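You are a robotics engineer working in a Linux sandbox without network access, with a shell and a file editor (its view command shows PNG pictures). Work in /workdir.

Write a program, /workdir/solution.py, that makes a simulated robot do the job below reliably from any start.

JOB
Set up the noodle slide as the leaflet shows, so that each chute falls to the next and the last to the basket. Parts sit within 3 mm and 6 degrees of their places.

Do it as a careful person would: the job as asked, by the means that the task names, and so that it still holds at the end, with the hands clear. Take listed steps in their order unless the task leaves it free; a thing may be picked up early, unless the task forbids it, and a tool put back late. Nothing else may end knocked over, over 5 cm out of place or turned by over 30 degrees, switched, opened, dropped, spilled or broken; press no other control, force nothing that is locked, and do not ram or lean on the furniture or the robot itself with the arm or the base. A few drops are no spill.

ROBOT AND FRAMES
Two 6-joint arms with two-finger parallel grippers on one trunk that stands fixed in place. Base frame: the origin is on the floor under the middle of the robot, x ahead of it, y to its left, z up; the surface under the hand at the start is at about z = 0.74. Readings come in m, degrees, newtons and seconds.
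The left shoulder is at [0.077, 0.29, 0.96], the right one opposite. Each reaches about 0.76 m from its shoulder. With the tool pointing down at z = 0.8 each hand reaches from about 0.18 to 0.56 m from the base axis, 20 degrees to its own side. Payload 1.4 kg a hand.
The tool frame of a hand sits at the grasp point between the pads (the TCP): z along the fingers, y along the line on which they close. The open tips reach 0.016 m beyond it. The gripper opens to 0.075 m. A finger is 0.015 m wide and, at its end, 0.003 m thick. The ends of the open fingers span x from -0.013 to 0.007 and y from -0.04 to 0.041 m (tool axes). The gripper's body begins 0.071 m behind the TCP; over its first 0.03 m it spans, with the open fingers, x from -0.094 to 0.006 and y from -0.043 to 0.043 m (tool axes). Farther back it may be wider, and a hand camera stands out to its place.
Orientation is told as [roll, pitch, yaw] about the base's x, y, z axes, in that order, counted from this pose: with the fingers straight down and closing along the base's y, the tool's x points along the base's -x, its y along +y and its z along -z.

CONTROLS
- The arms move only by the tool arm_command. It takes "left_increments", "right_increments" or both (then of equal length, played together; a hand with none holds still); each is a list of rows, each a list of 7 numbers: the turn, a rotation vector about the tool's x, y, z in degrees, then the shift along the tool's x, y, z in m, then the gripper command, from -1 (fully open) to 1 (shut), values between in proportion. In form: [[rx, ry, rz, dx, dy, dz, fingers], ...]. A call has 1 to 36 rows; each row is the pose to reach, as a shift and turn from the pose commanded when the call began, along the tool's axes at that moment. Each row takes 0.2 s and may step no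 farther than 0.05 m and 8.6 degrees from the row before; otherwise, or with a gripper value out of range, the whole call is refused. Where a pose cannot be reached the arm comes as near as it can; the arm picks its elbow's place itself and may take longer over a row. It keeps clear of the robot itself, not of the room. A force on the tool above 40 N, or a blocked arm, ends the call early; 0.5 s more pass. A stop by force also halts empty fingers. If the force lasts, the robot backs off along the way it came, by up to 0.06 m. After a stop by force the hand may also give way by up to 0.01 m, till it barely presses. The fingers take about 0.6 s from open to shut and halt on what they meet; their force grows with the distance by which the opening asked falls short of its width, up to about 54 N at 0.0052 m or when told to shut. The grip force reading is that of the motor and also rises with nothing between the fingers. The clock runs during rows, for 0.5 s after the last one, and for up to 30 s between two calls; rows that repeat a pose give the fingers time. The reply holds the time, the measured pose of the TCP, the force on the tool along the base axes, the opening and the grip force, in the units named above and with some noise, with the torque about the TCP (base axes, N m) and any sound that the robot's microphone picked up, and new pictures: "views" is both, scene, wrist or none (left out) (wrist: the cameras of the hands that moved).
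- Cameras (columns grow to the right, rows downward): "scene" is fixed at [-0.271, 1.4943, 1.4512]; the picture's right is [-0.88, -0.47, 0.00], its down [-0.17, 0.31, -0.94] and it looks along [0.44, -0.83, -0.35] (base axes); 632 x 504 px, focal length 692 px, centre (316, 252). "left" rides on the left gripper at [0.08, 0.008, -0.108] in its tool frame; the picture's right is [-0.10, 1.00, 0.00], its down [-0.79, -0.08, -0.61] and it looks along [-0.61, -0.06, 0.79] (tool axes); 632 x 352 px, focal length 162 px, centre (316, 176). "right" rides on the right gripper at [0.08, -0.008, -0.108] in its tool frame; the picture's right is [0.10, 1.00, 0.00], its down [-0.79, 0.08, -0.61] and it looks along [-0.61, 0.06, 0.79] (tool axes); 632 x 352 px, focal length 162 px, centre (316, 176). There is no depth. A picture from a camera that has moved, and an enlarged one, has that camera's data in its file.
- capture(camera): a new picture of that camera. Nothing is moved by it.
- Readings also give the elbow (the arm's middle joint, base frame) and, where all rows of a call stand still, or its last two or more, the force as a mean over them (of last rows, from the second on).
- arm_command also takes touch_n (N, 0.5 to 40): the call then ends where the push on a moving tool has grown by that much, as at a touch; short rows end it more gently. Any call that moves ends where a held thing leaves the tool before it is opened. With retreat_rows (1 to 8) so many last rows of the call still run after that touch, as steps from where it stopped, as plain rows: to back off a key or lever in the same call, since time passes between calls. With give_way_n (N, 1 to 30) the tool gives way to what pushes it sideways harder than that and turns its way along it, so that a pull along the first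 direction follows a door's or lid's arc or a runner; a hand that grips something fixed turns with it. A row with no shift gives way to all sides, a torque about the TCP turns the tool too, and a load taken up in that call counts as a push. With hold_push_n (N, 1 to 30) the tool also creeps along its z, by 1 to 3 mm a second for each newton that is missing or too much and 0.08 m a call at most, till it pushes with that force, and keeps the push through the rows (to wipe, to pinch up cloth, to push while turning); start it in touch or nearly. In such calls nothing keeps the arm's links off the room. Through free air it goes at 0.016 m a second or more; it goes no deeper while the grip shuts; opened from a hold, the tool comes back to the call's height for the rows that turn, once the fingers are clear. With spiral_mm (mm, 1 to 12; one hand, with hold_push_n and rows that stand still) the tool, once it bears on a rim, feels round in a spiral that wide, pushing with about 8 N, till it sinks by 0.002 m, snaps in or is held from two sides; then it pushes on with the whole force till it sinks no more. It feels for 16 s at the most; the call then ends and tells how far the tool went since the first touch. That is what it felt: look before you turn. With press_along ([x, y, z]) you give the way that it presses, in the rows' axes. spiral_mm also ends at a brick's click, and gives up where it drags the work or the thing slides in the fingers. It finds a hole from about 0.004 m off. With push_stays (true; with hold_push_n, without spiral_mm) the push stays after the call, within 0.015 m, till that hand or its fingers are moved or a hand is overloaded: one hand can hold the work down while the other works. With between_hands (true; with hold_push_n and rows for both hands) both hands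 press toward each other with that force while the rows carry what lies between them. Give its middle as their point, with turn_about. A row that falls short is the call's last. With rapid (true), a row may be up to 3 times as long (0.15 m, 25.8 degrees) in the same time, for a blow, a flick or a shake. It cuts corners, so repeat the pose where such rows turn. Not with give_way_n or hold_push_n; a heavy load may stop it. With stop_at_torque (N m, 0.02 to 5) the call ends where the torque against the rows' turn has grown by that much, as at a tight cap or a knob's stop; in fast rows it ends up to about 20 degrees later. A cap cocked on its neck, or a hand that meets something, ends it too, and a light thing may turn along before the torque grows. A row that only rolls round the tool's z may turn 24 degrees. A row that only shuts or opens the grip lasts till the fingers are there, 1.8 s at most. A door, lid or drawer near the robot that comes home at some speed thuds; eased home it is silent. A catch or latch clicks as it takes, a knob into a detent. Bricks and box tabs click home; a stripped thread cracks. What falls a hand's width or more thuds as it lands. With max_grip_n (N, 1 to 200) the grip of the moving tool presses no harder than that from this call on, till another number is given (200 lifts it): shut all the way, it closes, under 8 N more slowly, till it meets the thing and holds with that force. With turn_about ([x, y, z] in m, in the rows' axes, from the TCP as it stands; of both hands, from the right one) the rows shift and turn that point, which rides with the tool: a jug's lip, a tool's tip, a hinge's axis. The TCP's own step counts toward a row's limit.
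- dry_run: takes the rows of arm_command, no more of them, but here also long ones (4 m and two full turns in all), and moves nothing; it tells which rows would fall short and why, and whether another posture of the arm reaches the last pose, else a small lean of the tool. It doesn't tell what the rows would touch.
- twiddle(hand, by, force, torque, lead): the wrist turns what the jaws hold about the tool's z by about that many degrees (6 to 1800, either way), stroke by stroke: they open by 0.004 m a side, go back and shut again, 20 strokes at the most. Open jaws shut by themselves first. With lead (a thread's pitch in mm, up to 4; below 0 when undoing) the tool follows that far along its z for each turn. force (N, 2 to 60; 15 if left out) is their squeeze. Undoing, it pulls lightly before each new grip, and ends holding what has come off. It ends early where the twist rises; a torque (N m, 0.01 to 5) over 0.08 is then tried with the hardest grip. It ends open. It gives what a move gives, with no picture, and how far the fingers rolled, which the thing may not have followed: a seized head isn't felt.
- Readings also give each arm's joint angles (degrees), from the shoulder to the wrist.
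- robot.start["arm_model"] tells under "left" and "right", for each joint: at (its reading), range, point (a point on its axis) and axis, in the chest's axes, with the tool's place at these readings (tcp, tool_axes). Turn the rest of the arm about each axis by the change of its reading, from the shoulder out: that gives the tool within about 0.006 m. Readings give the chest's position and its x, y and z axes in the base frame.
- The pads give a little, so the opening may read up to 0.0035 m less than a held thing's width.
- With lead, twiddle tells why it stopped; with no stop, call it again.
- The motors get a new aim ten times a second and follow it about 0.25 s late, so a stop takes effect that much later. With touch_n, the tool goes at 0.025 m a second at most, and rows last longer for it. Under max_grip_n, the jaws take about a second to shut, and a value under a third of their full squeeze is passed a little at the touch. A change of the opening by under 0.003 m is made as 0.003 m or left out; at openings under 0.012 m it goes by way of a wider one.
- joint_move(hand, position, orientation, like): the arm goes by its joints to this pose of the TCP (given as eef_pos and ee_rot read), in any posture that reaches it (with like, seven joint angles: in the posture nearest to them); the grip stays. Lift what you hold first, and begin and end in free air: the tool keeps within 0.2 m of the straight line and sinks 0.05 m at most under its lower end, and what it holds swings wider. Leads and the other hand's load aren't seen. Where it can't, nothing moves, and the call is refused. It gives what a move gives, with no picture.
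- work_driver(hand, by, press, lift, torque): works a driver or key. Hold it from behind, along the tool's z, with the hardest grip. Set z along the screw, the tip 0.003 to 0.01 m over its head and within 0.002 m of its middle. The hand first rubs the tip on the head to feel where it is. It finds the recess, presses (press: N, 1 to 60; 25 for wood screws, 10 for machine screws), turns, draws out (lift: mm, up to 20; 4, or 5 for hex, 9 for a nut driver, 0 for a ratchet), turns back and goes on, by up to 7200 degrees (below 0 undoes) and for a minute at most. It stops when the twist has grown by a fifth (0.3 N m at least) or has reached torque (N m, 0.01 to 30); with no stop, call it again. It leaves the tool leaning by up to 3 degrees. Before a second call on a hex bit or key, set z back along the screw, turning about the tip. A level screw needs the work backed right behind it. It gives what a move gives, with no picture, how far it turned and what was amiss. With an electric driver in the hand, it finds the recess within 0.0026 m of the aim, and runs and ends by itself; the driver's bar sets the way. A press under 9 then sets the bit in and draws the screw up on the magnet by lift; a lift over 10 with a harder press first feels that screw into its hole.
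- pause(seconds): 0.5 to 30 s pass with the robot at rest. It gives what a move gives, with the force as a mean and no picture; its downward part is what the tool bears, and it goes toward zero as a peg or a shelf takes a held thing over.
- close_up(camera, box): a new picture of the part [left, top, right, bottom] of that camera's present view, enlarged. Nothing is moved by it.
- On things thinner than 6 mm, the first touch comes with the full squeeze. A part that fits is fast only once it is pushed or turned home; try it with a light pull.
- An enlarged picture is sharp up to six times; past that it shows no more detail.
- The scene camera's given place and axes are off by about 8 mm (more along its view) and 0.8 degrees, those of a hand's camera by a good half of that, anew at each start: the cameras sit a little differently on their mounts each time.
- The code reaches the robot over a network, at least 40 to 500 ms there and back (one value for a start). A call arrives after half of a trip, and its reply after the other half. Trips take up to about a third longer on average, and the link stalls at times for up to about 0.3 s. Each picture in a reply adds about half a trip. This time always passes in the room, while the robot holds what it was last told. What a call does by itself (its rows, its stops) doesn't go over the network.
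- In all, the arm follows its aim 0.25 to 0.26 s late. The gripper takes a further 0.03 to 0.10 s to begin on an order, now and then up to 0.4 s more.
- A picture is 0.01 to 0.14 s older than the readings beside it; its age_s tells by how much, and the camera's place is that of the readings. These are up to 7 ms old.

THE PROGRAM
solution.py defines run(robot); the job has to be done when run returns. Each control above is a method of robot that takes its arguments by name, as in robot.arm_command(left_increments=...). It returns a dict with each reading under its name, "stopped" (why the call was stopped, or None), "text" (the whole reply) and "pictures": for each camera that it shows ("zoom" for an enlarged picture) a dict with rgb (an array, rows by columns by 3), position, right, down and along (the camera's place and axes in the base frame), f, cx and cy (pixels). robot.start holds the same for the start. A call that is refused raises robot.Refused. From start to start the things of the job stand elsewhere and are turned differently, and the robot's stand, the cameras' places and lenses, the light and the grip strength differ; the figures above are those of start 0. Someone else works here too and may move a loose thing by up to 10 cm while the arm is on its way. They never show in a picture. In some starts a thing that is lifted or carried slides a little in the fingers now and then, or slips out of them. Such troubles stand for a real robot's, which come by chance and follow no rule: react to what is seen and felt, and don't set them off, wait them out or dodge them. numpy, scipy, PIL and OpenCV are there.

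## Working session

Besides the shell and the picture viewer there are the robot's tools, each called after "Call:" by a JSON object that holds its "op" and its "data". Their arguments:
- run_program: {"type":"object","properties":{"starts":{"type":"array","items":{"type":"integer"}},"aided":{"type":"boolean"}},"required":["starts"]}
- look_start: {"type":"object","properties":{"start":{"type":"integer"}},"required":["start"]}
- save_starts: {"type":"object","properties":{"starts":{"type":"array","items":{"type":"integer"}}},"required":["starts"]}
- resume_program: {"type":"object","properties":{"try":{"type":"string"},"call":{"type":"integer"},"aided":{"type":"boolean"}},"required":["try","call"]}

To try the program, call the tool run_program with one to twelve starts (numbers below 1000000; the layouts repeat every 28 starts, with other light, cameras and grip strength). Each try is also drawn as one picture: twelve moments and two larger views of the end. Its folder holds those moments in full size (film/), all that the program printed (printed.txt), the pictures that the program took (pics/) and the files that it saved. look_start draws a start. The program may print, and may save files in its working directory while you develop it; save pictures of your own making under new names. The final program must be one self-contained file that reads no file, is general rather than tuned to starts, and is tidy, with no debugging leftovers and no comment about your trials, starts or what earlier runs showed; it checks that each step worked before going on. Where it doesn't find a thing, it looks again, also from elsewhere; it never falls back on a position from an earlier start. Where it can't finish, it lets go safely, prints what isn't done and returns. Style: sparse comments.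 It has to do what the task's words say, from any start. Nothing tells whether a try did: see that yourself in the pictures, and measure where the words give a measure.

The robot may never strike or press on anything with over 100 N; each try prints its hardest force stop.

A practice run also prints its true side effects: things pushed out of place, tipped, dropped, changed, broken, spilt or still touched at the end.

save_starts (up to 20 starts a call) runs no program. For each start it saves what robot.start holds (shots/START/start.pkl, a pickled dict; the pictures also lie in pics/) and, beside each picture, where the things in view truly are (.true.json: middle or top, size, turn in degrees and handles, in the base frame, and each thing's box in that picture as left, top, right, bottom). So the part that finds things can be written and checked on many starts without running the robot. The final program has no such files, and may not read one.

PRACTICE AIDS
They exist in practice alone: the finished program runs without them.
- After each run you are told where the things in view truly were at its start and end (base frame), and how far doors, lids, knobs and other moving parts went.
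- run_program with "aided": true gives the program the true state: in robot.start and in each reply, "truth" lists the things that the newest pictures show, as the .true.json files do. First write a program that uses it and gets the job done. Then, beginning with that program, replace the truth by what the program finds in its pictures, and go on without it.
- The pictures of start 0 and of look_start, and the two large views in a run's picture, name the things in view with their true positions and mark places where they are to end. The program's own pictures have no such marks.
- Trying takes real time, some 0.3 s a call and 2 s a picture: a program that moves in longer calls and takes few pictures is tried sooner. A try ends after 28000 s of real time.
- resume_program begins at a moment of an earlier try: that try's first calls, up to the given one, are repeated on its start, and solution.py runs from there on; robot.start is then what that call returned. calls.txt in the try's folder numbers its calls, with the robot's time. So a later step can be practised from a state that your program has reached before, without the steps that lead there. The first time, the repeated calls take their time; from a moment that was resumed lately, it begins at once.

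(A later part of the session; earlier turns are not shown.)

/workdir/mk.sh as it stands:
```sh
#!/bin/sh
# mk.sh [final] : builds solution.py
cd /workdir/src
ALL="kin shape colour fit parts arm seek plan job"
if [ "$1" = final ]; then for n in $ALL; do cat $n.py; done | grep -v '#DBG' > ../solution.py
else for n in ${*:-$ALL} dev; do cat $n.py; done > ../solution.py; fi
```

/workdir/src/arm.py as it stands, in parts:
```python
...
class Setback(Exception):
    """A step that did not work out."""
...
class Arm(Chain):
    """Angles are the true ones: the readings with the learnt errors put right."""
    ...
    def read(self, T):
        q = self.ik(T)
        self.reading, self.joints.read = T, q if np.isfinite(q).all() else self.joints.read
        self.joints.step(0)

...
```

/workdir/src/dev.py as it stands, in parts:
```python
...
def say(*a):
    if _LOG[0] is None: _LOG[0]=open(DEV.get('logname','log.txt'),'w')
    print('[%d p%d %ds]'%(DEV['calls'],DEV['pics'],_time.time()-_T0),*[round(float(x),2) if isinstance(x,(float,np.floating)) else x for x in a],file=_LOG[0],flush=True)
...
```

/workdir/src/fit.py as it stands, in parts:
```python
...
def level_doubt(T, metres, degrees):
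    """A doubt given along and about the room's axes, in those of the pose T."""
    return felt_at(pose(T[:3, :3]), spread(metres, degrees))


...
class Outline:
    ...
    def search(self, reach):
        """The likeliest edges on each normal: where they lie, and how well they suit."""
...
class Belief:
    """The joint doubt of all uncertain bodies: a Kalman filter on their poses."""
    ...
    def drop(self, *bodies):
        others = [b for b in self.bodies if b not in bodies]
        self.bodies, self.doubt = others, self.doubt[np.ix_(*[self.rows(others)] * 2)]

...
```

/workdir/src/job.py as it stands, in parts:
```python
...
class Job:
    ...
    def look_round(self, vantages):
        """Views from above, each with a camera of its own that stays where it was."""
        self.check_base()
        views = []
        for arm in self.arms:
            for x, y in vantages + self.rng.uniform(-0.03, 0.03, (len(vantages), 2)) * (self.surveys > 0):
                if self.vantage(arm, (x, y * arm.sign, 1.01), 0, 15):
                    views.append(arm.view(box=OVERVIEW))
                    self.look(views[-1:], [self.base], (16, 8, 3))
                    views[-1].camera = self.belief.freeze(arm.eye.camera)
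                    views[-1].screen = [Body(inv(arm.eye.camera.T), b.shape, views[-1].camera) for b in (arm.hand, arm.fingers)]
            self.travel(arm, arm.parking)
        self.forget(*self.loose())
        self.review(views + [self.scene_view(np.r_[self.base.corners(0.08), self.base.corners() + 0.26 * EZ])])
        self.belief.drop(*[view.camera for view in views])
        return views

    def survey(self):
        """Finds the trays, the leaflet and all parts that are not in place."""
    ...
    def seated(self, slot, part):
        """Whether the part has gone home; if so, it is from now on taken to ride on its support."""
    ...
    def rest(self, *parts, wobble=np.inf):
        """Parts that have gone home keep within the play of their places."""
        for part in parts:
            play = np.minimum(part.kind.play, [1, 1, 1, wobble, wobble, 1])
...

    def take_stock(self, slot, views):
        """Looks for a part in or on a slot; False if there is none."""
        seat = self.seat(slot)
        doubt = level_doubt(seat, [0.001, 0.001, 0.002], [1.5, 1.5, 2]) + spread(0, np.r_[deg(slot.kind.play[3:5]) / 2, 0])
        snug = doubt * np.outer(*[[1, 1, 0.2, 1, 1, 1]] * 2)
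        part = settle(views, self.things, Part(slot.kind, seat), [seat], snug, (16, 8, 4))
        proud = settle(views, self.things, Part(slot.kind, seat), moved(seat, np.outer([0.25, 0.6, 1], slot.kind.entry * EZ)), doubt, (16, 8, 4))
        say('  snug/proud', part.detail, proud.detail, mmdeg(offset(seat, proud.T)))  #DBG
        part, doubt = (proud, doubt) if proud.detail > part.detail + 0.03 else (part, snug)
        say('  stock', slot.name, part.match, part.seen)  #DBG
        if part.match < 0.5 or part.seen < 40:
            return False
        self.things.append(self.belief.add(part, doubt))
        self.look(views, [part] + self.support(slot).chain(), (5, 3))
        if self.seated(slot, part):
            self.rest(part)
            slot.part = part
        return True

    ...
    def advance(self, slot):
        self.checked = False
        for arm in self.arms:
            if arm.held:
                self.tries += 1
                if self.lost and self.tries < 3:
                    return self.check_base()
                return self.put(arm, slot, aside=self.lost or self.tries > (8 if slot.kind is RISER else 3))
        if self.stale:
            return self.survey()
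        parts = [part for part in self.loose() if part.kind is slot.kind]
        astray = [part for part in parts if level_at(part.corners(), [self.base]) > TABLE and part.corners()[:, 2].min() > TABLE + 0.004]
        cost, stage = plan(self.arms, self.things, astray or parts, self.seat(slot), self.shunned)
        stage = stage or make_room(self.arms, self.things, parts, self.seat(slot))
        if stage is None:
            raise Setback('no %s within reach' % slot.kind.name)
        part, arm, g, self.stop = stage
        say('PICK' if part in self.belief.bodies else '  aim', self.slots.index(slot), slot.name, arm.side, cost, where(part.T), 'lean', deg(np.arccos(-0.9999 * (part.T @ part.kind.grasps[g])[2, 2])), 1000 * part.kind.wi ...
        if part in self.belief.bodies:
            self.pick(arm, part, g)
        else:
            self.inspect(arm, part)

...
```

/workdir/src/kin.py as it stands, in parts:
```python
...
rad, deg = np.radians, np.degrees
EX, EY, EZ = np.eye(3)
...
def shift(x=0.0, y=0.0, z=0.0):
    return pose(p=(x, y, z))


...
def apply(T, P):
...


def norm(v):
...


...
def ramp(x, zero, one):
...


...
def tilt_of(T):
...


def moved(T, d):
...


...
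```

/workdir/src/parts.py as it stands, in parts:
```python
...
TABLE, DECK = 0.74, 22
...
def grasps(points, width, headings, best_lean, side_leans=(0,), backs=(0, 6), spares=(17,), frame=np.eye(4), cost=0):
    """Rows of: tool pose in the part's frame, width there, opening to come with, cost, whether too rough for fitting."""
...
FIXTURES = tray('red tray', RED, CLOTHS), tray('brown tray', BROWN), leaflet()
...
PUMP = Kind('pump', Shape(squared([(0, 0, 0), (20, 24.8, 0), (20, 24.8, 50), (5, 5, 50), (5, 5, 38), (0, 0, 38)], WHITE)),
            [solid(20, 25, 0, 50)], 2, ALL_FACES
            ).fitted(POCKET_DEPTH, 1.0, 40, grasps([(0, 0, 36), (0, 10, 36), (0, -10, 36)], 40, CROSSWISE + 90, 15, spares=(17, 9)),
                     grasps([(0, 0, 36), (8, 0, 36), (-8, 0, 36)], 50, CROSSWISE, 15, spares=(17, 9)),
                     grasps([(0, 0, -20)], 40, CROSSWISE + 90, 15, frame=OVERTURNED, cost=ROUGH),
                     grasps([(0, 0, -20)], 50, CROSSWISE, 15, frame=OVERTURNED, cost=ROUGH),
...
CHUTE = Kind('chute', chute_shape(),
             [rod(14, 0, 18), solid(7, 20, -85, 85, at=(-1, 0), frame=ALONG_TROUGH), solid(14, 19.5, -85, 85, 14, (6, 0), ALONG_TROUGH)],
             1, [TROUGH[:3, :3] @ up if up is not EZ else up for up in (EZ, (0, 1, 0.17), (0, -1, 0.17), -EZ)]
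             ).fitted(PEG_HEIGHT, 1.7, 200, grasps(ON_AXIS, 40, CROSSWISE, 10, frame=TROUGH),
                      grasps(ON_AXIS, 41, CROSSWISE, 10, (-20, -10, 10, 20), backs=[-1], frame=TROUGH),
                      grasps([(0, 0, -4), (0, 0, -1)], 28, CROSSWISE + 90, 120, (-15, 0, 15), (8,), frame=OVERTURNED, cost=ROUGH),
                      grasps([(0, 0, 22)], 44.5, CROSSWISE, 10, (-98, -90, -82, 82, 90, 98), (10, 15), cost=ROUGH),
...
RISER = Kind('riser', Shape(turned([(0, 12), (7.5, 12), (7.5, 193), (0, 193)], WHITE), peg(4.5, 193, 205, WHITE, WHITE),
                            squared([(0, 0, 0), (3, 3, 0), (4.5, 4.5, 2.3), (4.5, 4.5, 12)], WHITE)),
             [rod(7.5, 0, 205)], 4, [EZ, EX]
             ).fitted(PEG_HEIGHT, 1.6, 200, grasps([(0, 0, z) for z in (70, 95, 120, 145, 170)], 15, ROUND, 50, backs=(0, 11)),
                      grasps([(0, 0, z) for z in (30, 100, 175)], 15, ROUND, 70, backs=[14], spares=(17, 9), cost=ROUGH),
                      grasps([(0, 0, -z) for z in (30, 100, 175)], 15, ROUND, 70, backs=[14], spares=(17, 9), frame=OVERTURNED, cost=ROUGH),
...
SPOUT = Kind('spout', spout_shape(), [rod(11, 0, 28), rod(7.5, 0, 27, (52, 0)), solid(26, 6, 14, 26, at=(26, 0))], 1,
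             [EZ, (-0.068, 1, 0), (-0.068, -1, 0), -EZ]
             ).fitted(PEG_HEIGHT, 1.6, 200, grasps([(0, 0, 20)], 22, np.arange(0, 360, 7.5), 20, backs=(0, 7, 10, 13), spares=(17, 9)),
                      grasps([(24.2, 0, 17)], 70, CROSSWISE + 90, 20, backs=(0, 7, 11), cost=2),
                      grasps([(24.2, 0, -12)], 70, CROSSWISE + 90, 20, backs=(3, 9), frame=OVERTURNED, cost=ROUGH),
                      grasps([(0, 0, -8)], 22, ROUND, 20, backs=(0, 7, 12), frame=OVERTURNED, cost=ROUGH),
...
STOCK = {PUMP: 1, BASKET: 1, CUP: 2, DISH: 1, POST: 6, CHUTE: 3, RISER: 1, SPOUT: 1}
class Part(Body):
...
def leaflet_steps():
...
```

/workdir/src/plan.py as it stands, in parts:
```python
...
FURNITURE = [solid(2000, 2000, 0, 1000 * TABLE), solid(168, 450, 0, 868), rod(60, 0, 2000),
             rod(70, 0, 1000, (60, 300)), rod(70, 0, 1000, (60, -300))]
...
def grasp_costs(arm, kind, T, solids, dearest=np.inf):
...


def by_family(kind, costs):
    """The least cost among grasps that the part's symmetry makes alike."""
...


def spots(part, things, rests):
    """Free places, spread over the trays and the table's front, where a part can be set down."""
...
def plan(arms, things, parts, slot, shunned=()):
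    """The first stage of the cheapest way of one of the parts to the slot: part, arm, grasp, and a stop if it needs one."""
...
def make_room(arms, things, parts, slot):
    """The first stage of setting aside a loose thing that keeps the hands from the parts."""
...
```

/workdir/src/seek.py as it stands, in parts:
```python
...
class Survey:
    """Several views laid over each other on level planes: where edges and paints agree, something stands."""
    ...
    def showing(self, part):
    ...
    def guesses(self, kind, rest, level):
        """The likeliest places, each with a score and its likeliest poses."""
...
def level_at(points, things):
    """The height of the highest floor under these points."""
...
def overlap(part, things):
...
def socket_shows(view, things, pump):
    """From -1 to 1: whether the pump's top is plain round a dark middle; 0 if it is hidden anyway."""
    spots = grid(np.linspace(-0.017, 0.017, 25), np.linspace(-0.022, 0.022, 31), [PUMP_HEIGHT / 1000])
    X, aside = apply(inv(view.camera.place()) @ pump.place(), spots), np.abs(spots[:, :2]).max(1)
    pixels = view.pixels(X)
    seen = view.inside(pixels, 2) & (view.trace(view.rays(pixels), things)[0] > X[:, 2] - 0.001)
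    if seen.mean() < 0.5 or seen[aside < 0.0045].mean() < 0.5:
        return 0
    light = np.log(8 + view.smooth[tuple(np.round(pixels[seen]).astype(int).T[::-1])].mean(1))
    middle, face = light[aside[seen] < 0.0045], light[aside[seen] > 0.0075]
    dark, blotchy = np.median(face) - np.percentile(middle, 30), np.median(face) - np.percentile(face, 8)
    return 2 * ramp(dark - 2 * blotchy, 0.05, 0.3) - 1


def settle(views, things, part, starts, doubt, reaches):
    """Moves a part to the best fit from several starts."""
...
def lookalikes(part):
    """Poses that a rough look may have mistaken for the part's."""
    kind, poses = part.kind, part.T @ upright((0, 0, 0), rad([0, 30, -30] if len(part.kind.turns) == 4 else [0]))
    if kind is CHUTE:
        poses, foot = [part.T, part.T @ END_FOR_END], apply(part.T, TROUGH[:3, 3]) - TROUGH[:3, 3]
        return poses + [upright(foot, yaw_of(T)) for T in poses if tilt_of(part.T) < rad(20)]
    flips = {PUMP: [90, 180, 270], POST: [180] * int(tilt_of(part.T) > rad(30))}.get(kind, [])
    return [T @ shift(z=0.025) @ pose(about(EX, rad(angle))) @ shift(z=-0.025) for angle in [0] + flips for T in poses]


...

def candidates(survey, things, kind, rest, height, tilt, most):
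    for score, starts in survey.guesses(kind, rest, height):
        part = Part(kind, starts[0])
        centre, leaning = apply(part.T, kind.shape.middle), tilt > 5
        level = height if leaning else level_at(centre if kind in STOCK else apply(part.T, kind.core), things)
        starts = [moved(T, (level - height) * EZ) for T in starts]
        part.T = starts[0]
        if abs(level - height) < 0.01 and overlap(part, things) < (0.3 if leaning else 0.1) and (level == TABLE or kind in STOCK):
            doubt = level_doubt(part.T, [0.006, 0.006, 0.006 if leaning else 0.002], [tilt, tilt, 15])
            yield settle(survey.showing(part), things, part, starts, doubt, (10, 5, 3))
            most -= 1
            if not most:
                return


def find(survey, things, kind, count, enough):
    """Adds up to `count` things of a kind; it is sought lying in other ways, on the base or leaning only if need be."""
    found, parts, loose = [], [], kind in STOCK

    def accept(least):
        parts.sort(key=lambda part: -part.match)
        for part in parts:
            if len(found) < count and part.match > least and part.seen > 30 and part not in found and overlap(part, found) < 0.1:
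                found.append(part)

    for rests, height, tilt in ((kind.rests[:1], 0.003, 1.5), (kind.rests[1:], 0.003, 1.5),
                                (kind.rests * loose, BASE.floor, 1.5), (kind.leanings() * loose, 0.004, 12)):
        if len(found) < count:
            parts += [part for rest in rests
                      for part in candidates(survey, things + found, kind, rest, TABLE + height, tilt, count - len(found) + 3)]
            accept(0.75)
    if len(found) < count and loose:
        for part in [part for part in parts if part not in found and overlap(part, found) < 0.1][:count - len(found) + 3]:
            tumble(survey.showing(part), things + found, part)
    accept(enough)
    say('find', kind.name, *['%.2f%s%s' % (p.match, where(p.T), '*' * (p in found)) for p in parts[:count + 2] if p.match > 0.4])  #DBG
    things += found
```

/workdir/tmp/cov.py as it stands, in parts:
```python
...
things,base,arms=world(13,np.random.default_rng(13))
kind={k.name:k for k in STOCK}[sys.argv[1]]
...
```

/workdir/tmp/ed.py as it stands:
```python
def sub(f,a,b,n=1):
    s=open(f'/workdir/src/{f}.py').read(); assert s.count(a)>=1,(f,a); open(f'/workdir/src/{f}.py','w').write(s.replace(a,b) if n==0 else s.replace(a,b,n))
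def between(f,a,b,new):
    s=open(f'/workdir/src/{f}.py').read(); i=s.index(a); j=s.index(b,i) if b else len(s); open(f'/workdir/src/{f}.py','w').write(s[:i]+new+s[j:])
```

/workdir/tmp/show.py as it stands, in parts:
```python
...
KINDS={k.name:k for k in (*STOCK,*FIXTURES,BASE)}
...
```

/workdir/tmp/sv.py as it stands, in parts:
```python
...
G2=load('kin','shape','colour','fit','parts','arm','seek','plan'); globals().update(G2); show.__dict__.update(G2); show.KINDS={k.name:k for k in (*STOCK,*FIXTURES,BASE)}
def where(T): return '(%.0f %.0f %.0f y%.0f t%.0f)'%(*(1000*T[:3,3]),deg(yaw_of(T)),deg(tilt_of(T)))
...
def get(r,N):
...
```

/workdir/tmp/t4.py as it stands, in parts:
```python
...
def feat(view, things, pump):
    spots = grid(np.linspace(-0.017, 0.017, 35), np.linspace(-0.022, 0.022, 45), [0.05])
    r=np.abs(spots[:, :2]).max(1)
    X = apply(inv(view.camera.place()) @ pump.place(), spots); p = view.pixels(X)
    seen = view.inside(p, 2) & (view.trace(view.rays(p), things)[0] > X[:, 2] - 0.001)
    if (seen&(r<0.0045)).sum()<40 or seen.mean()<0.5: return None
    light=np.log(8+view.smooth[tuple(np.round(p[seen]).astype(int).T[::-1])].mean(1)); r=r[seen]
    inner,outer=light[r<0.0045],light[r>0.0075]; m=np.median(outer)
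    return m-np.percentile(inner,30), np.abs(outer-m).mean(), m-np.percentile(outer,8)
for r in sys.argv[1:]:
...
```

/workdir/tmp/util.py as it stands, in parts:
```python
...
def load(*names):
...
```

View /workdir/tmp/a.png

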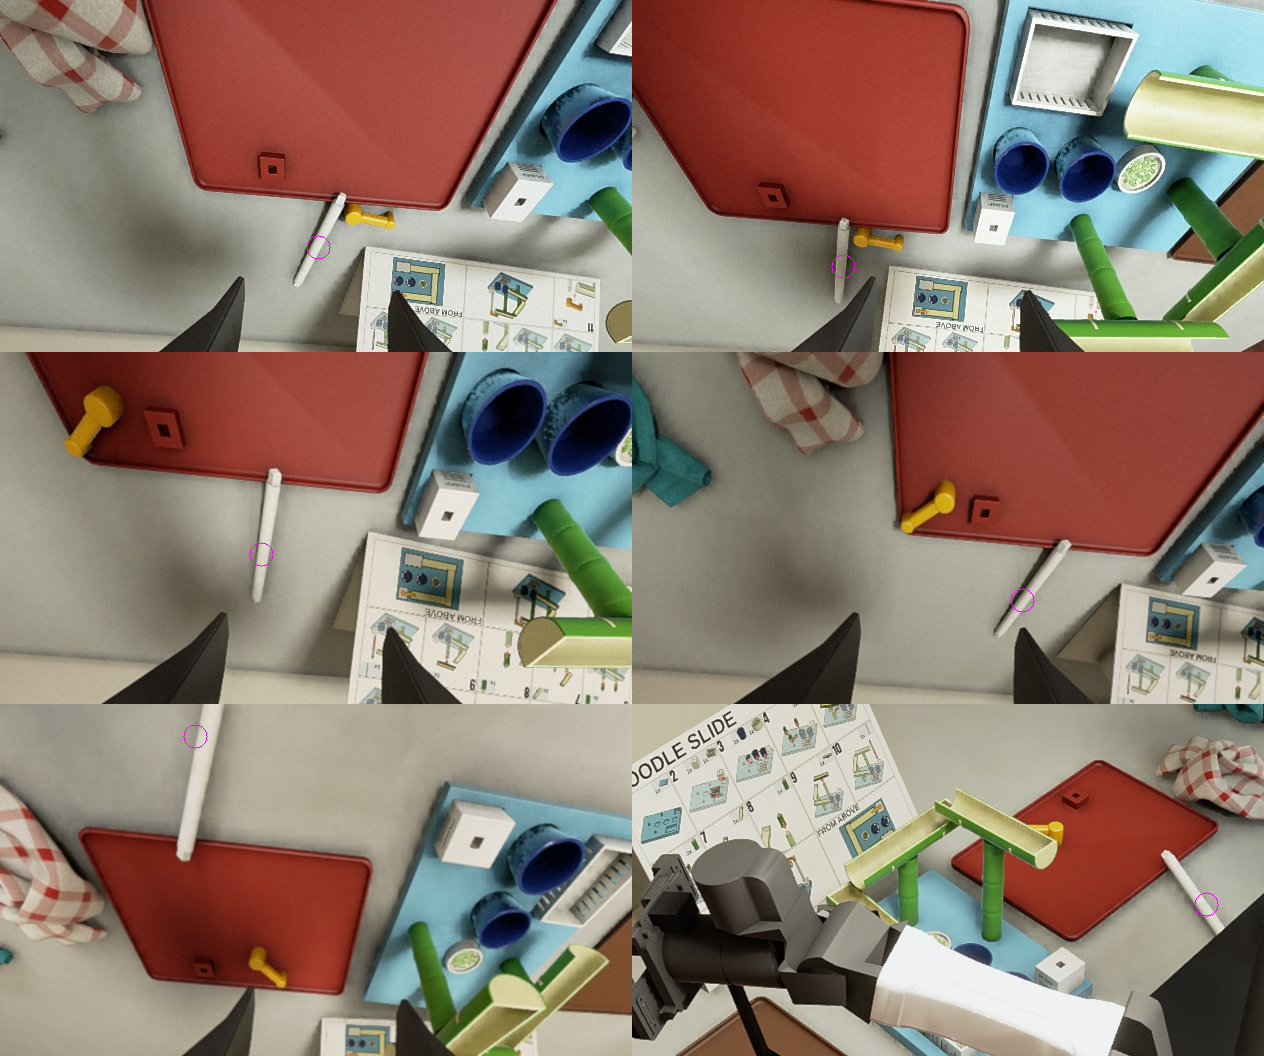

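View /workdir/tmp/b.png

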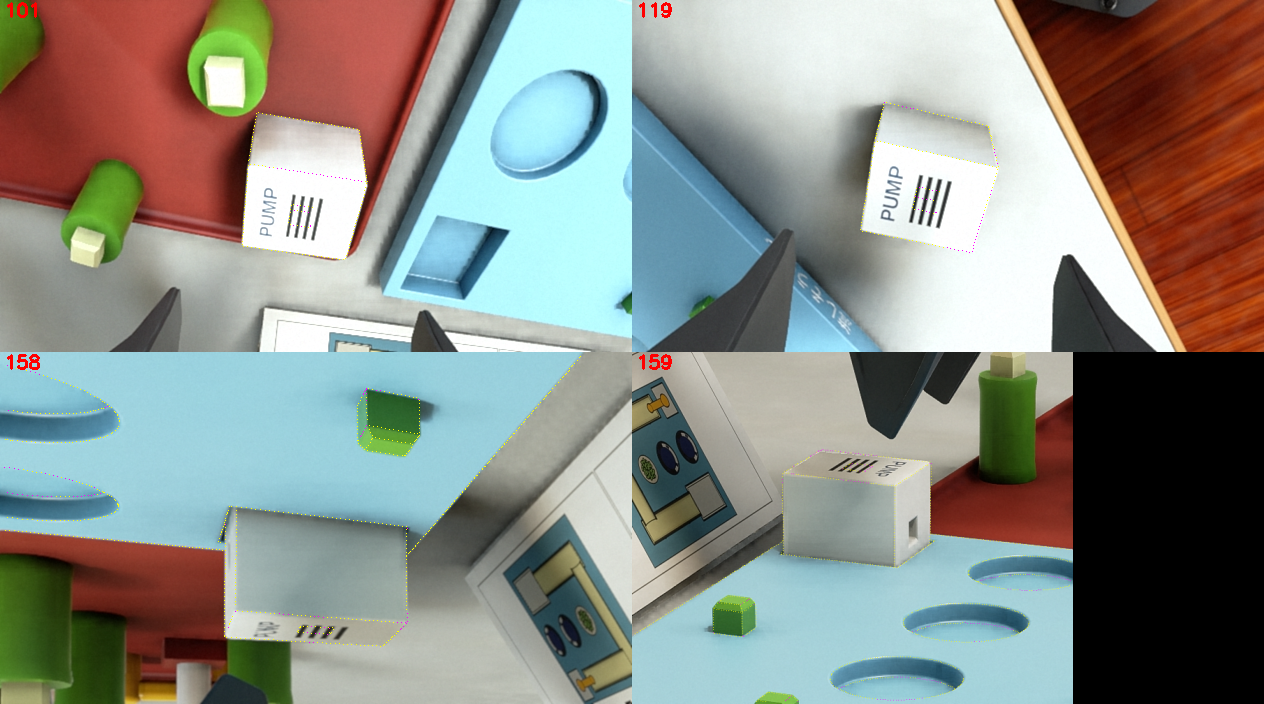

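```bash
cd /workdir && python3 - <<'E'
import glob,re
for d in sorted(glob.glob('runs/02[1-7]_*')+glob.glob('runs/03[1-3]_*')):
    try: L=open(d+'/log.txt').read().split('\n')
    except: continue
    cur=None; out=[]; first=False; n=0
    for l in L:
        m=re.search(r'PICK (\d+) (\w+)',l)
        if m: cur=m[2]; first=True; n+=1
        if ' in hand ' in l and first:
            first=False
            v=re.findall(r'\[([^\]]*)\]',l)[-1].split()
            try: v=[float(x) for x in v]
            except: continue
            if 'SLID' in l and max(map(abs,v[:3]))>2.5: out.append('%d:%s:%.0f'%(n,cur,max(map(abs,v[:3]))))
        if 'not to be seen in the fingers' in l: out.append('%d:%s:LOST'%(n,cur))
    if out: print(d[5:],*out)
E
```

```text
021_start1 4:basket:5 14:middle:4 17:riser:3 18:spout:6
021_start4 4:cup:11
021_start5 12:middle:10 15:riser:3 19:spout:7
024_start10 10:post:LOST 10:post:LOST 10:post:LOST 11:post:LOST 11:post:LOST 11:post:LOST
024_start8 12:middle:7
024_start9 2:basket:6 4:cup:15
027_start10 9:lowest:12
031_start41 16:highest:5
032_start61 14:highest:3
032_start67 16:riser:3 17:spout:3
032_start69 17:riser:3
033_start84 17:highest:11
033_start90 17:highest:4
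033_start91 18:highest:7
033_start92 21:riser:4
033_start96 21:riser:4
```

```bash
cd /workdir/tmp && cat > e1.py <<'E'
from ed import *
sub('job','stage = stage or make_room(','stage = stage or parts and make_room(')
sub('job','''        if stage is None:
            raise Setback('no %s within''','''        if not stage:
            raise Setback('no %s within''')
E
python3 e1.py; sed -i 's/m-np.percentile(outer,8)/m-np.percentile(outer,2.5)/; s/r>0.0075/r>0.008/' t4.py; python3 t4.py 033:96 033:90 033:92 027:2 027:7 027:8 031:29 031:39 031:41 024:9 032:56 032:57 032:59 032:60 032:61 032:65 032:67 032:69 2>&1 | sed -E 's/,[0-9.]+,/,/g; s/ -//g' | cut -c1-200
cat > t5.py <<'E'
from sv import *
for r,N,p in (('033:84',903,(713,-314,754)),('033:90',909,(666,-390,754)),('033:91',1119,(265,-406,753))):
    views,things=get(r,N); p=np.array(p)/1000; S=Survey(views,(0.2,-0.75),(0.85,0.8))
    for h in (0.003,0.009):
        g=list(S.guesses(RISER,RISER.rests[1],TABLE+h)); c=[apply(st[0],RISER.shape.middle) for s,st in g]
        print(r,h,' '.join('%.2f(%.0f,%.0f)'%(s,*(1000*x[:2])) for (s,_),x in list(zip(g,c))[:6]),'TRUE',[(k,round(float(g[k][0]),2),(1000*(c[k]-p))[:2].round()) for k in range(len(g)) if norm(c[k]-p)<0.05][:2])
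E
python3 t5.py
```

```text
033:96 | i:0.70,0.03 | i:0.53,0.34 | i:0.93,0.56 | c:0.48,0.51 1.09,0.35 | c:1.02,0.33 0.10,0.59
033:90 | i:0.74,0.01 0.15,0.28 | i:0.78,0.01 0.24,0.27 | i:0.82,0.01 0.20,0.27 | c:1.50,0.06 0.99,0.88 | c:1.21,0.07
033:92 | i:0.95,0.17 0.22,0.35 | i:1.05,0.27 0.32,0.38 | c:1.50,0.05 1.02,0.92 | c:1.24,0.06 | c:0.99,0.03 0.90,0.68
027:2 | i:0.66,0.09 0.57,0.59 | c:2.15,0.08 0.92,1.29 | c:1.65,0.09 1.26,1.00 | c:1.42,0.09 0.69,1.06
027:7 | i:0.62,0.03 0.33,0.36 | i:0.64,0.04 0.27,0.34 | i:0.63,0.06 0.30,0.36 | c:1.82,0.38 1.33,1.41 | c:1.18,0.32 0.68,1.11
027:8 | i:1.02,0.19 0.34,0.48 | c:1.51,0.07 0.98,0.96 | c:1.00,0.06 0.94,1.01 | c:1.18,0.06 1.42,1.37
031:29 | i:0.92,0.13 0.56,0.49 | i:0.94,0.16 0.65,0.51 | c:1.28,0.28 1.08,1.04 | c:0.72,0.25 | c:0.78,0.25 0.56,0.91
031:39 | i:0.86,0.10 0.70,0.70 | i:0.86,0.11 0.76,0.63 | c:1.10,0.09 0.99,1.02 | c:1.21,0.07 | c:1.37,0.08 0.90,0.67
031:41 | i:0.79,0.04 | c:0.79,0.31 1.08,1.09 | c:0.49,0.19 0.55,0.83 | c:0.90,0.32 0.73,0.63
024:9 | i:1.03,0.21 0.53,0.53 | c:1.28,0.08 0.66,0.92 | c:1.13,0.08 0.88,1.06
032:56 | i:0.75,0.07 0.40,0.39 | c:0.95,0.10 0.75,0.88 | c:1.14,0.06 | c:1.15,0.10 0.81,0.60
032:57 | i:0.89,0.16 0.36,0.33 | c:1.28,0.18 1.21,1.47 | c:0.63,0.18 | c:0.58,0.15 0.66,0.92
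032:59 | i:0.80,0.07 0.78,0.75 | c:1.83,0.14 1.23,1.16 | c:1.62,0.140.09,0.49 | c:-0.01,0.55 0.25,1.50
032:60 | i:0.72,0.07 0.18,0.25 | c:0.99,0.13 0.59,0.72 | c:0.78,0.11 0.46,0.78 | c:0.74,0.09
032:61 | i:0.73,0.05 0.63,0.60 | c:0.94,0.08 0.85,0.92 | c:0.79,0.05 0.59,0.80 | c:0.98,0.07 1.02,0.80
032:65 | i:0.84,0.13 0.35,0.38 | c:0.89,0.09 0.82,0.86 | c:1.05,0.04 | c:1.00,0.05 0.56,0.76
032:67 | i:0.73,0.09 0.32,0.32 | c:1.43,0.09 0.75,0.87 | c:1.14,0.08 | c:1.49,0.09 1.04,0.81
032:69 | i:0.82,0.06 | c:0.89,0.41 0.83,0.80 | c:0.74,0.31 0.56,0.96 | c:1.11,0.41 0.70,0.84
033:84 0.003 0.81(395,-273) 0.81(395,-290) 0.81(395,-310) 0.81(393,-335) 0.81(393,-353) 0.79(415,355) TRUE [(30, 0.66, array([ 5., -6.])), (45, 0.53, array([  7., -26.]))]
033:84 0.009 0.81(390,-290) 0.81(390,-333) 0.81(390,-355) 0.78(413,352) 0.78(263,167) 0.78(263,182) TRUE [(24, 0.69, array([-0., -6.]))]
033:90 0.003 0.80(338,-440) 0.80(338,-365) 0.80(338,-400) 0.80(338,-385) 0.79(338,-415) 0.78(328,235) TRUE [(17, 0.64, array([-3.,  2.])), (19, 0.62, array([ -3., -18.]))]
033:90 0.009 0.80(335,-438) 0.80(335,-383) 0.80(335,-408) 0.77(325,242) 0.77(323,302) 0.74(355,-105) TRUE [(11, 0.65, array([-8.,  2.])), (15, 0.6, array([-6., 17.]))]
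033:91 0.003 0.77(333,247) 0.77(330,302) 0.77(330,317) 0.77(333,265) 0.77(330,285) 0.74(340,-320) TRUE [(30, 0.52, array([43., -9.])), (35, 0.48, array([23.,  1.]))]
033:91 0.009 0.78(328,317) 0.77(330,265) 0.77(330,280) 0.77(330,245) 0.74(338,-320) 0.73(273,-73) TRUE [(27, 0.53, array([43., -9.]))]
```

```bash
cd /workdir/tmp && cat > e1.py <<'E'
from ed import *
sub('seek','aside[seen] > 0.0075','aside[seen] > 0.008')
sub('seek','np.percentile(face, 8)','np.percentile(face, 2.5)')
sub('seek','ramp(dark - 2 * blotchy, 0.05, 0.3)','ramp(dark - 1.8 * blotchy, 0, 0.25)')
sub('job','''        if self.seated(slot, part):
            self.rest(part)
            slot.part = part
''','''        if slot.kind is PUMP and max(socket_shows(view, self.things, part) or -2 for view in views) in (-1,):
            self.belief.drop(part)
        elif self.seated(slot, part):
            self.rest(part)
            slot.part = part
''')
sub('job','''        if slot.kind is PUMP and max(socket_shows(view, self.things, part) or -2 for view in views) in (-1,):
''','''        signs = [socket_shows(view, self.things, part) for view in views] if slot.kind is PUMP else [0]
        say('  socket', signs) if slot.kind is PUMP else None  #DBG
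        if max(signs) <= 0 and min(signs) < 0:
''')
between('seek','def candidates(','def find(','''def candidates(survey, things, kind, rest, height, tilt, most):
    """Parts fitted at the likeliest places. Any long edge looks like a lying riser, so each edge gets only one try."""
    tried, slender = [], kind is RISER and rest[2, 2] < 0.9
    for score, starts in survey.guesses(kind, rest, height):
        part = Part(kind, starts[0])
        centre, leaning = apply(part.T, kind.shape.middle), tilt > 5
        level = height if leaning else level_at(centre if kind in STOCK else apply(part.T, kind.core), things)
        starts = [moved(T, (level - height) * EZ) for T in starts]
        part.T = starts[0]
        free = overlap(part, things + tried * slender) < (0.3 if leaning else 0.1)
        if free and abs(level - height) < 0.01 and (level == TABLE or kind in STOCK) and len(tried) < most + 20 * slender:
            doubt = level_doubt(part.T, [0.006, 0.006, 0.006 if leaning else 0.002], [tilt, tilt, 15])
            tried.append(settle(survey.showing(part), things, part, starts, doubt, (10, 5, 3)))
    return tried


''')
E
python3 e1.py; cat > t5.py <<'E'
from sv import *
import time
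for r,N,p in (('033:84',903,(713,-314,754)),('033:84',933,(713,-314,754)),('033:90',909,(666,-390,754)),('033:90',941,(666,-390,754)),('033:91',1119,(265,-406,753)),('033:91',1150,(265,-406,753))):
    views,things=get(r,N); p=np.array(p)/1000; S=Survey(views,(0.2,-0.75),(0.85,0.8)); G2['say']=lambda *a:0
    for k in FIXTURES+(SPOUT,): find(S,things,k,1,0.6)
    t0=time.time(); cs=candidates(S,things,RISER,RISER.rests[1],TABLE+0.003,1.5,4); cs.sort(key=lambda c:-c.match)
    print(r,len(cs),'%.0fs'%(time.time()-t0),*['%.2f/%.2f%s'%(c.match,c.detail,(1000*(apply(c.T,RISER.shape.middle)-p)).round()) for c in cs[:5]])
E
python3 t5.py
```

```text
Traceback (most recent call last):
  File "/workdir/tmp/t5.py", line 6, in <module>
    t0=time.time(); cs=candidates(S,things,RISER,RISER.rests[1],TABLE+0.003,1.5,4); cs.sort(key=lambda c:-c.match)
                       ~~~~~~~~~~^^^^^^^^^^^^^^^^^^^^^^^^^^^^^^^^^^^^^^^^^^^^^^^^^
  File "/workdir/src/seek.py", line 188, in candidates
    free = overlap(part, things + tried * slender) < (0.3 if leaning else 0.1)
                                  ~~~~~~^~~~~~~~~
TypeError: can't multiply sequence by non-int of type 'numpy.bool'
```

```bash
cd /workdir/tmp && cat > e1.py <<'E'
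from ed import *
sub('seek','things + tried * slender)','things + tried if slender else things)')
E
python3 e1.py; python3 t5.py
```

```text
033:84 24 6s 0.95/0.78[ 3. -6. -0.] 0.95/0.78[ 3. -6. -0.] 0.75/0.58[-198.  175.  -11.] 0.71/0.61[ 20. 314.  -5.] 0.69/0.56[  7. 164.  -6.]
033:84 24 5s 0.90/0.74[ 3. -6. -0.] 0.67/0.55[-200.  174.  -11.] 0.56/0.49[  5. 163.  -8.] 0.51/0.43[-193.  502.  -12.] 0.43/0.36[-40. 882. -16.]
033:90 24 6s 0.94/0.73[-7.  2.  1.] 0.92/0.71[-6.  2.  0.] 0.92/0.72[-7.  2.  1.] 0.65/0.51[ 56. 111.  -9.] 0.64/0.53[ -8. 450.  -9.]
033:90 24 5s 0.95/0.74[-7.  2.  0.] 0.92/0.73[-7.  2.  0.] 0.91/0.72[-7.  2.  0.] 0.61/0.50[-206.  156.   -8.] 0.61/0.54[-22. 468.  -2.]
033:91 24 5s 0.71/0.55[ 42. -10.   5.] 0.57/0.50[299. 668.  -8.] 0.57/0.46[373. 468.  -3.] 0.57/0.47[386. 239.  -5.] 0.56/0.48[297. 744.  -8.]
033:91 24 5s 0.63/0.51[375. 251.   2.] 0.60/0.51[300. 677. -10.] 0.57/0.49[378. 250.  -1.] 0.52/0.44[374. 478.  -5.] 0.51/0.46[305. 742. -17.]
```

```bash
cd /workdir/tmp && cat > e1.py <<'E'
from ed import *
sub('job','self.rng.uniform(-0.03, 0.03, (len(vantages), 2))','self.rng.uniform((-0.07, -0.03), 0.03, (len(vantages), 2))')
sub('seek','''    flips = {PUMP''','''    if kind is RISER and tilt_of(part.T) > rad(30):
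        return [part.T @ shift(z=z) for z in (0, 0.02, -0.02, 0.04, -0.04)]
    flips = {PUMP''')
E
python3 e1.py; cat cov.py; cat > t6.py <<'E'
from sv import *
views,things=get('033:87',733); S=Survey(views,(0.2,-0.75),(0.85,0.8))
for k in FIXTURES+(CHUTE,): find(S,things,k,STOCK.get(k,1)-sum(t.kind is k for t in things),0.6)
class R: pass
r=R(); r.start=pickle.load(open('/workdir/shots/3/start.pkl','rb')); B=Belief(); arms=[Arm(r,sd,B) for sd in ('left','right')]
part=things[-1]; print(part.kind.name,where(part.T),apply(part.T,part.shape.middle),apply(part.T,part.shape.points)[:,2].min())
solids=FURNITURE+[b for t in things if t is not part for b in t.solids()]
for sol in solids,FURNITURE,FURNITURE[:1]:
    c=grasp_costs(arms[0],CHUTE,part.T,sol); k=np.flatnonzero(np.isfinite(c)); print(len(k),np.unique(CHUTE.widths[k],return_counts=True))
pickle.dump([(t.kind.name,t.T) for t in things],open('th87.pkl','wb'))
E
python3 t6.py;  python3 sv.py 033:87 733 304,279,758 | grep chute
```

```text
from pl import *
things,base,arms=world(13,np.random.default_rng(13))
kind={k.name:k for k in STOCK}[sys.argv[1]]
for ri in map(int,sys.argv[2].split(',')):
  print('rest',ri)
  for x,y in (0.45,0.35),(0.6,0.35),(0.65,0.35),(0.69,0.35),(0.72,0.35):
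    out=[]
    for yaw in range(-180,180,45):
        T=upright((x,y,0.74),rad(yaw))@kind.rests[ri]
        c=grasp_costs(arms[0],kind,T,FURNITURE); g=c.argmin()
        out.append('%2.0f/%-4.1f'%(c[g],1000*kind.widths[g]) if np.isfinite(c[g]) else '   -   ')
    print(x,y,*out)
find red tray 0.94(515 -351 739 y1 t0)*
find brown tray 0.96(523 327 740 y3 t0)* 0.55(520 376 741 y3 t0)
find leaflet 0.93(699 -8 745 y-4 t2)*
find chute 0.93(286 282 784 y39 t175)* 0.42(197 -106 750 y-86 t79)
chute (286 282 784 y39 t175) [0.2877 0.2837 0.759 ] 0.7406851475118029
14 (array([0.028]), array([14]))
16 (array([0.028]), array([16]))
26 (array([0.028]), array([26]))
find chute 0.93(286 282 784 y39 t175)* 0.42(197 -106 750 y-86 t79)
```

View /workdir/tmp/a.png

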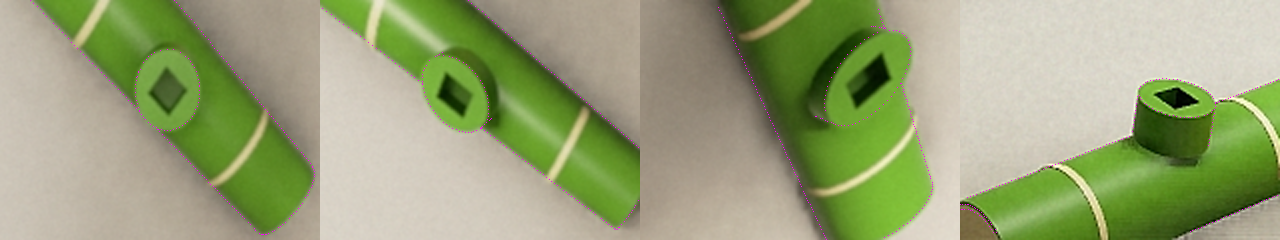

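```bash
cd /workdir/tmp && cat > t7.py <<'E'
from sv import *
import time
things=[Part(show.KINDS[k],T) for k,T in pickle.load(open('th87.pkl','rb'))]
class R: pass
r=R(); r.start=pickle.load(open('/workdir/shots/3/start.pkl','rb')); B=Belief(); arms=[Arm(r,sd,B) for sd in ('left','right')]
part=things[-1]; kind=CHUTE; base=things[0]; slot=base.T@leaflet_steps()[13].home
solids=FURNITURE+[b for t in things if t is not part for b in t.solids()]
L=[]; t0=time.time()
for i,rest in enumerate(kind.rests):
    ps=spots(part,things,[rest]); least=np.min([by_family(kind,grasp_costs(a,kind,T,solids,9)) for a in arms for T in ps],0); L.append(np.isfinite(least)); print(i,len(ps),L[-1].sum(),'%.0fs'%(time.time()-t0))
L.append(np.isfinite(np.min([by_family(kind,grasp_costs(a,kind,part.T,solids,9)) for a in arms],0)))
L.append(np.isfinite(np.min([by_family(kind,grasp_costs(a,kind,slot,solids,9)) for a in arms],0)))
L=np.array(L).astype(int); print(L@L.T)
E
python3 t7.py
```

```text
0 64 1374 14s
1 55 325 21s
2 52 324 26s
3 46 12 29s
[[1374  154  154    0    0   51]
 [ 154  325    0    2    0   21]
 [ 154    0  324    2    0    0]
 [   0    2    2   12    0    0]
 [   0    0    0    0    0    0]
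 [  51   21    0    0    0  139]]
```

```bash
cd /workdir/tmp && python3 - <<'E'
from ed import *
sub('parts','CROSSWISE + 90, 120, (-15, 0, 15)','CROSSWISE + 90, 70, (-15, 0, 15)')
E
cat >> t7.py <<'E'
for hop in range(6):
    t0=time.time(); cost,st=plan(arms,things,[part],slot)
    if not st: print('FAIL'); break
    print(round(cost,1),st[1].side,kind.widths[st[2]],deg(np.arccos(-(part.T@kind.grasps[st[2]])[2,2])).round(),st[3] is not None and where(st[3]),'%.0fs'%(time.time()-t0))
    if st[3] is None: break
    part.T=st[3]
E
python3 t7.py | tail -12; cd ..; N=12 W=150 ./lg 033:94 946 1100 'PICK|SETB|inspect|find spout|let go|seated\? spout'; N=8 W=150 ./lg 033:91 60 330 'PICK|SETB|BLOCK' | tr '\n' ';'; grep -c BLOCK runs/033_*/log.txt
```

```text
2 52 324 27s
3 46 38 30s
[[1374  154  154    0    0   51]
 [ 154  325    0    2    0   21]
 [ 154    0  324    2    0    0]
 [   0    2    2   38   11    0]
 [   0    0    0   11   11    0]
 [  51   21    0    0    0  139]]
40.0 left 0.028 16.0 (532 378 789 y135 t175) 35s
26.8 left 0.028 60.0 (549 435 759 y180 t80) 37s
15.3 left 0.0035 75.0 (290 -219 740 y90 t0) 37s
1.9 left 0.041 53.0 False 1s
948 SETBACK dropped 
978 find spout 0.95(688 -326 739 y106 t1)* 0.50(688 -326 739 y-30 t1)
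980 inspect 0.93 171 [-1.2 0.5 -0.2 0.1 1.1 -0.6] (688 -327 739 y106 t1) 
980 PICK 15 spout right 16.1 (688 -327 739 y105 t1) lean 38.36 70.0 (487 -217 745 y135 t0)
999 inspect 0.99 143 [1.4 0.3 1.1 0.4 -0.1 1.1] (486 -216 746 y136 t0) 
999 PICK 15 spout right 5.98 (486 -216 746 y136 t1) lean 51.99 70.0 False
1044 let go 0.84 0.72 [0.5 -0.8 1. 0.7 4. -1.3] ERR(-1 -1 1 y1 t0/1)
1049 seated? spout [-0.3 -0.2 3.8 -0.3 3. 0.2] 0.93 596 
1049 SETBACK the spout is not seated 
1080 seated? spout [0.1 0.3 1.9 -0.5 3.4 1.1] 0.87 67 
1080 find spout
1098 seated? spout [0.1 0.2 0.9 -0.4 3.4 0.9] 0.87 69 
60 PICK 0 pump right 0.16 (532 -269 746 y90 t0) lean 7.66 40.0 False;87 BLOCKED [0.09 0.13] [0.59 2.73];108 BLOCKED [-0.48 -0.85] [0. 0.];126 BLOCKED [0.79 -1.75] [0. 0.];147 BLOCKED [-1.7 -0.55] [0. 0.];165 BLOCKED [1.17 -1.04] [0. 0.];189 BLOCKED [-0.93 -1.81] [-0.77 -11.05];190 SETBACK the pump does not go in ;runs/033_start84/log.txt:6
runs/033_start86/log.txt:2
runs/033_start87/log.txt:0
runs/033_start90/log.txt:3
runs/033_start91/log.txt:12
runs/033_start92/log.txt:3
runs/033_start94/log.txt:6
runs/033_start96/log.txt:52
```

```bash
cd /workdir && N=30 W=150 ./lg 033:94 1015 1081 'pressed|rocked|let go|snug|stock|seated\? (spout|riser)|measured'; cd tmp; python3 show.py 033:94 1043 1044 1047 1048 1049 1098 >/dev/null
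```

```text
1020 measured 0.99/446 0.93/347 0.00/1 0.00/1 [0.1 0.2 0.1 0.4 0.1 0.6] 
1030 pressed [-0.1 0.1 1.2 0.1 0.1 -0.1] 1.26
1033 measured 0.98/487 0.93/276 0.00/1 0.00/1 [0.2 0.2 0.1 0.4 0.2 1.5] 
1033 pressed [0.3 -0.1 1.1 -0. -0.2 -4.] 1.07
1040 rocked [1.6 -0.3 2.9 -0.6 1.3 0.] [-8.1 -3.3 -2.2]
1044 let go 0.84 0.72 [0.5 -0.8 1. 0.7 4. -1.3] ERR(-1 -1 1 y1 t0/1)
1049 snug/proud 0.7 0.72 [-0.4 -0.2 3.9 -0.5 2.9 -0.7]
1049 stock spout 0.83 601
1049 seated? spout [-0.3 -0.2 3.8 -0.3 3. 0.2] 0.93 596 
1080 seated? riser [0.3 0.3 0.6 -0.1 -0.7 -0.4] 0.83 410 ERR(-0 -0 1 y-1 t1/1)
1080 snug/proud 0.7 0.73 [0.1 0.3 2.5 -0.8 3.9 0.9]
1080 stock spout 0.86 70
1080 seated? spout [0.1 0.3 1.9 -0.5 3.4 1.1] 0.87 67 
```

View /workdir/tmp/a.png

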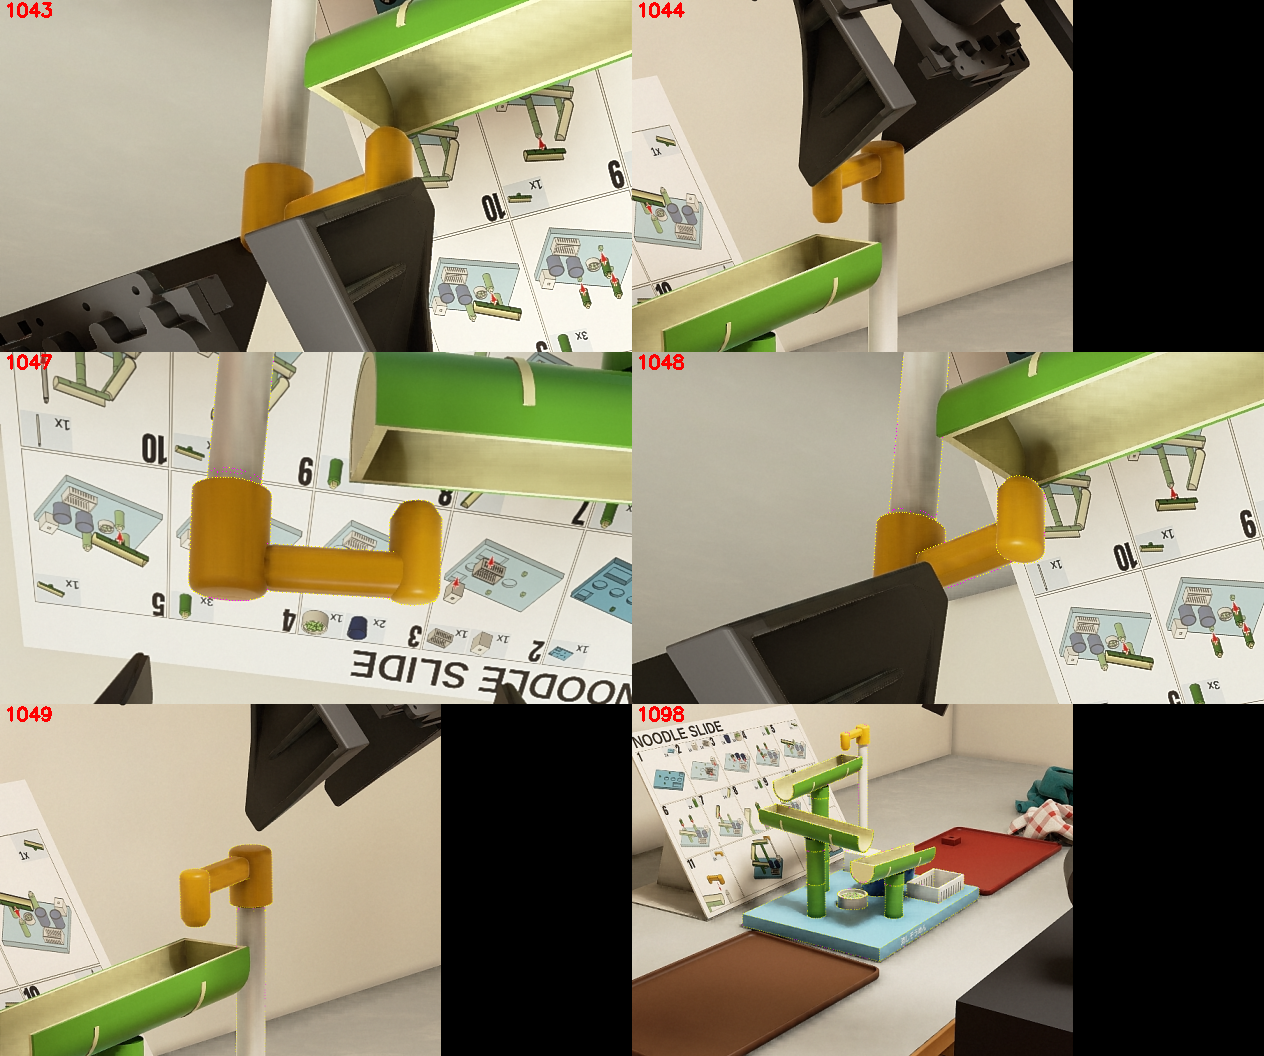

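```bash
cd /workdir && echo "MOST_SURVEYS=11" >> src/xp.py && ./mk.sh && cat src/xp.py >> solution.py && python3 -c "import solution" && cd tmp && python3 sv.py 033:90 909 | cut -c1-150 && python3 sv.py 032:69 59 | cut -c1-150
```

```text
find red tray 0.93(461 -409 740 y0 t0)* 0.64(459 -387 744 y0 t0)
find brown tray 0.98(452 270 740 y2 t0)* 0.61(447 318 742 y2 t1) 0.46(443 406 742 y3 t1)
find leaflet 0.91(648 -46 745 y-6 t2)*
find chute
find post
find cup
find basket
find pump
find spout 0.87(523 -521 746 y-52 t1)* 0.43(524 -521 746 y148 t1)
find dish
find riser 0.94(559 -368 760 y169 t93)* 0.92(559 -368 760 y169 t93) 0.92(759 -407 748 y-11 t87)
   9s
find red tray 0.82(509 -362 740 y0 t0)* 0.59(509 -333 739 y-0 t1) 0.43(510 -426 738 y1 t1)
find brown tray 0.92(509 317 738 y0 t1)* 0.49(509 362 738 y0 t1)
find leaflet 0.96(725 -140 745 y15 t2)* 0.88(729 -148 744 y16 t1) 0.75(742 -202 745 y16 t2)
find chute 0.93(655 331 753 y-58 t81)* 0.92(655 331 753 y-58 t81) 0.91(509 252 746 y-90 t1)* 0.91(434 252 746 y-90 t1)* 0.87(653 337 752 y113 t80)
find post 0.94(431 -293 746 y2 t1)* 0.93(575 -491 745 y41 t1)* 0.92(431 -234 746 y0 t0)* 0.91(535 -388 746 y52 t0)* 0.90(431 -353 746 y0 t0)* 0.88(484
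find cup 0.88(437 -424 746 y8 t0)* 0.86(500 -485 745 y6 t0)*
find basket 0.98(523 420 746 y90 t0)*
find pump 0.91(515 -235 745 y12 t1)* 0.47(353 -629 740 y85 t2) 0.42(343 -591 740 y94 t1)
find spout 0.79(560 -311 745 y-7 t0)* 0.43(560 -311 745 y99 t1)
find dish 0.92(438 419 747 y3 t1)*
find riser 0.86(585 -428 746 y3 t0)*
```

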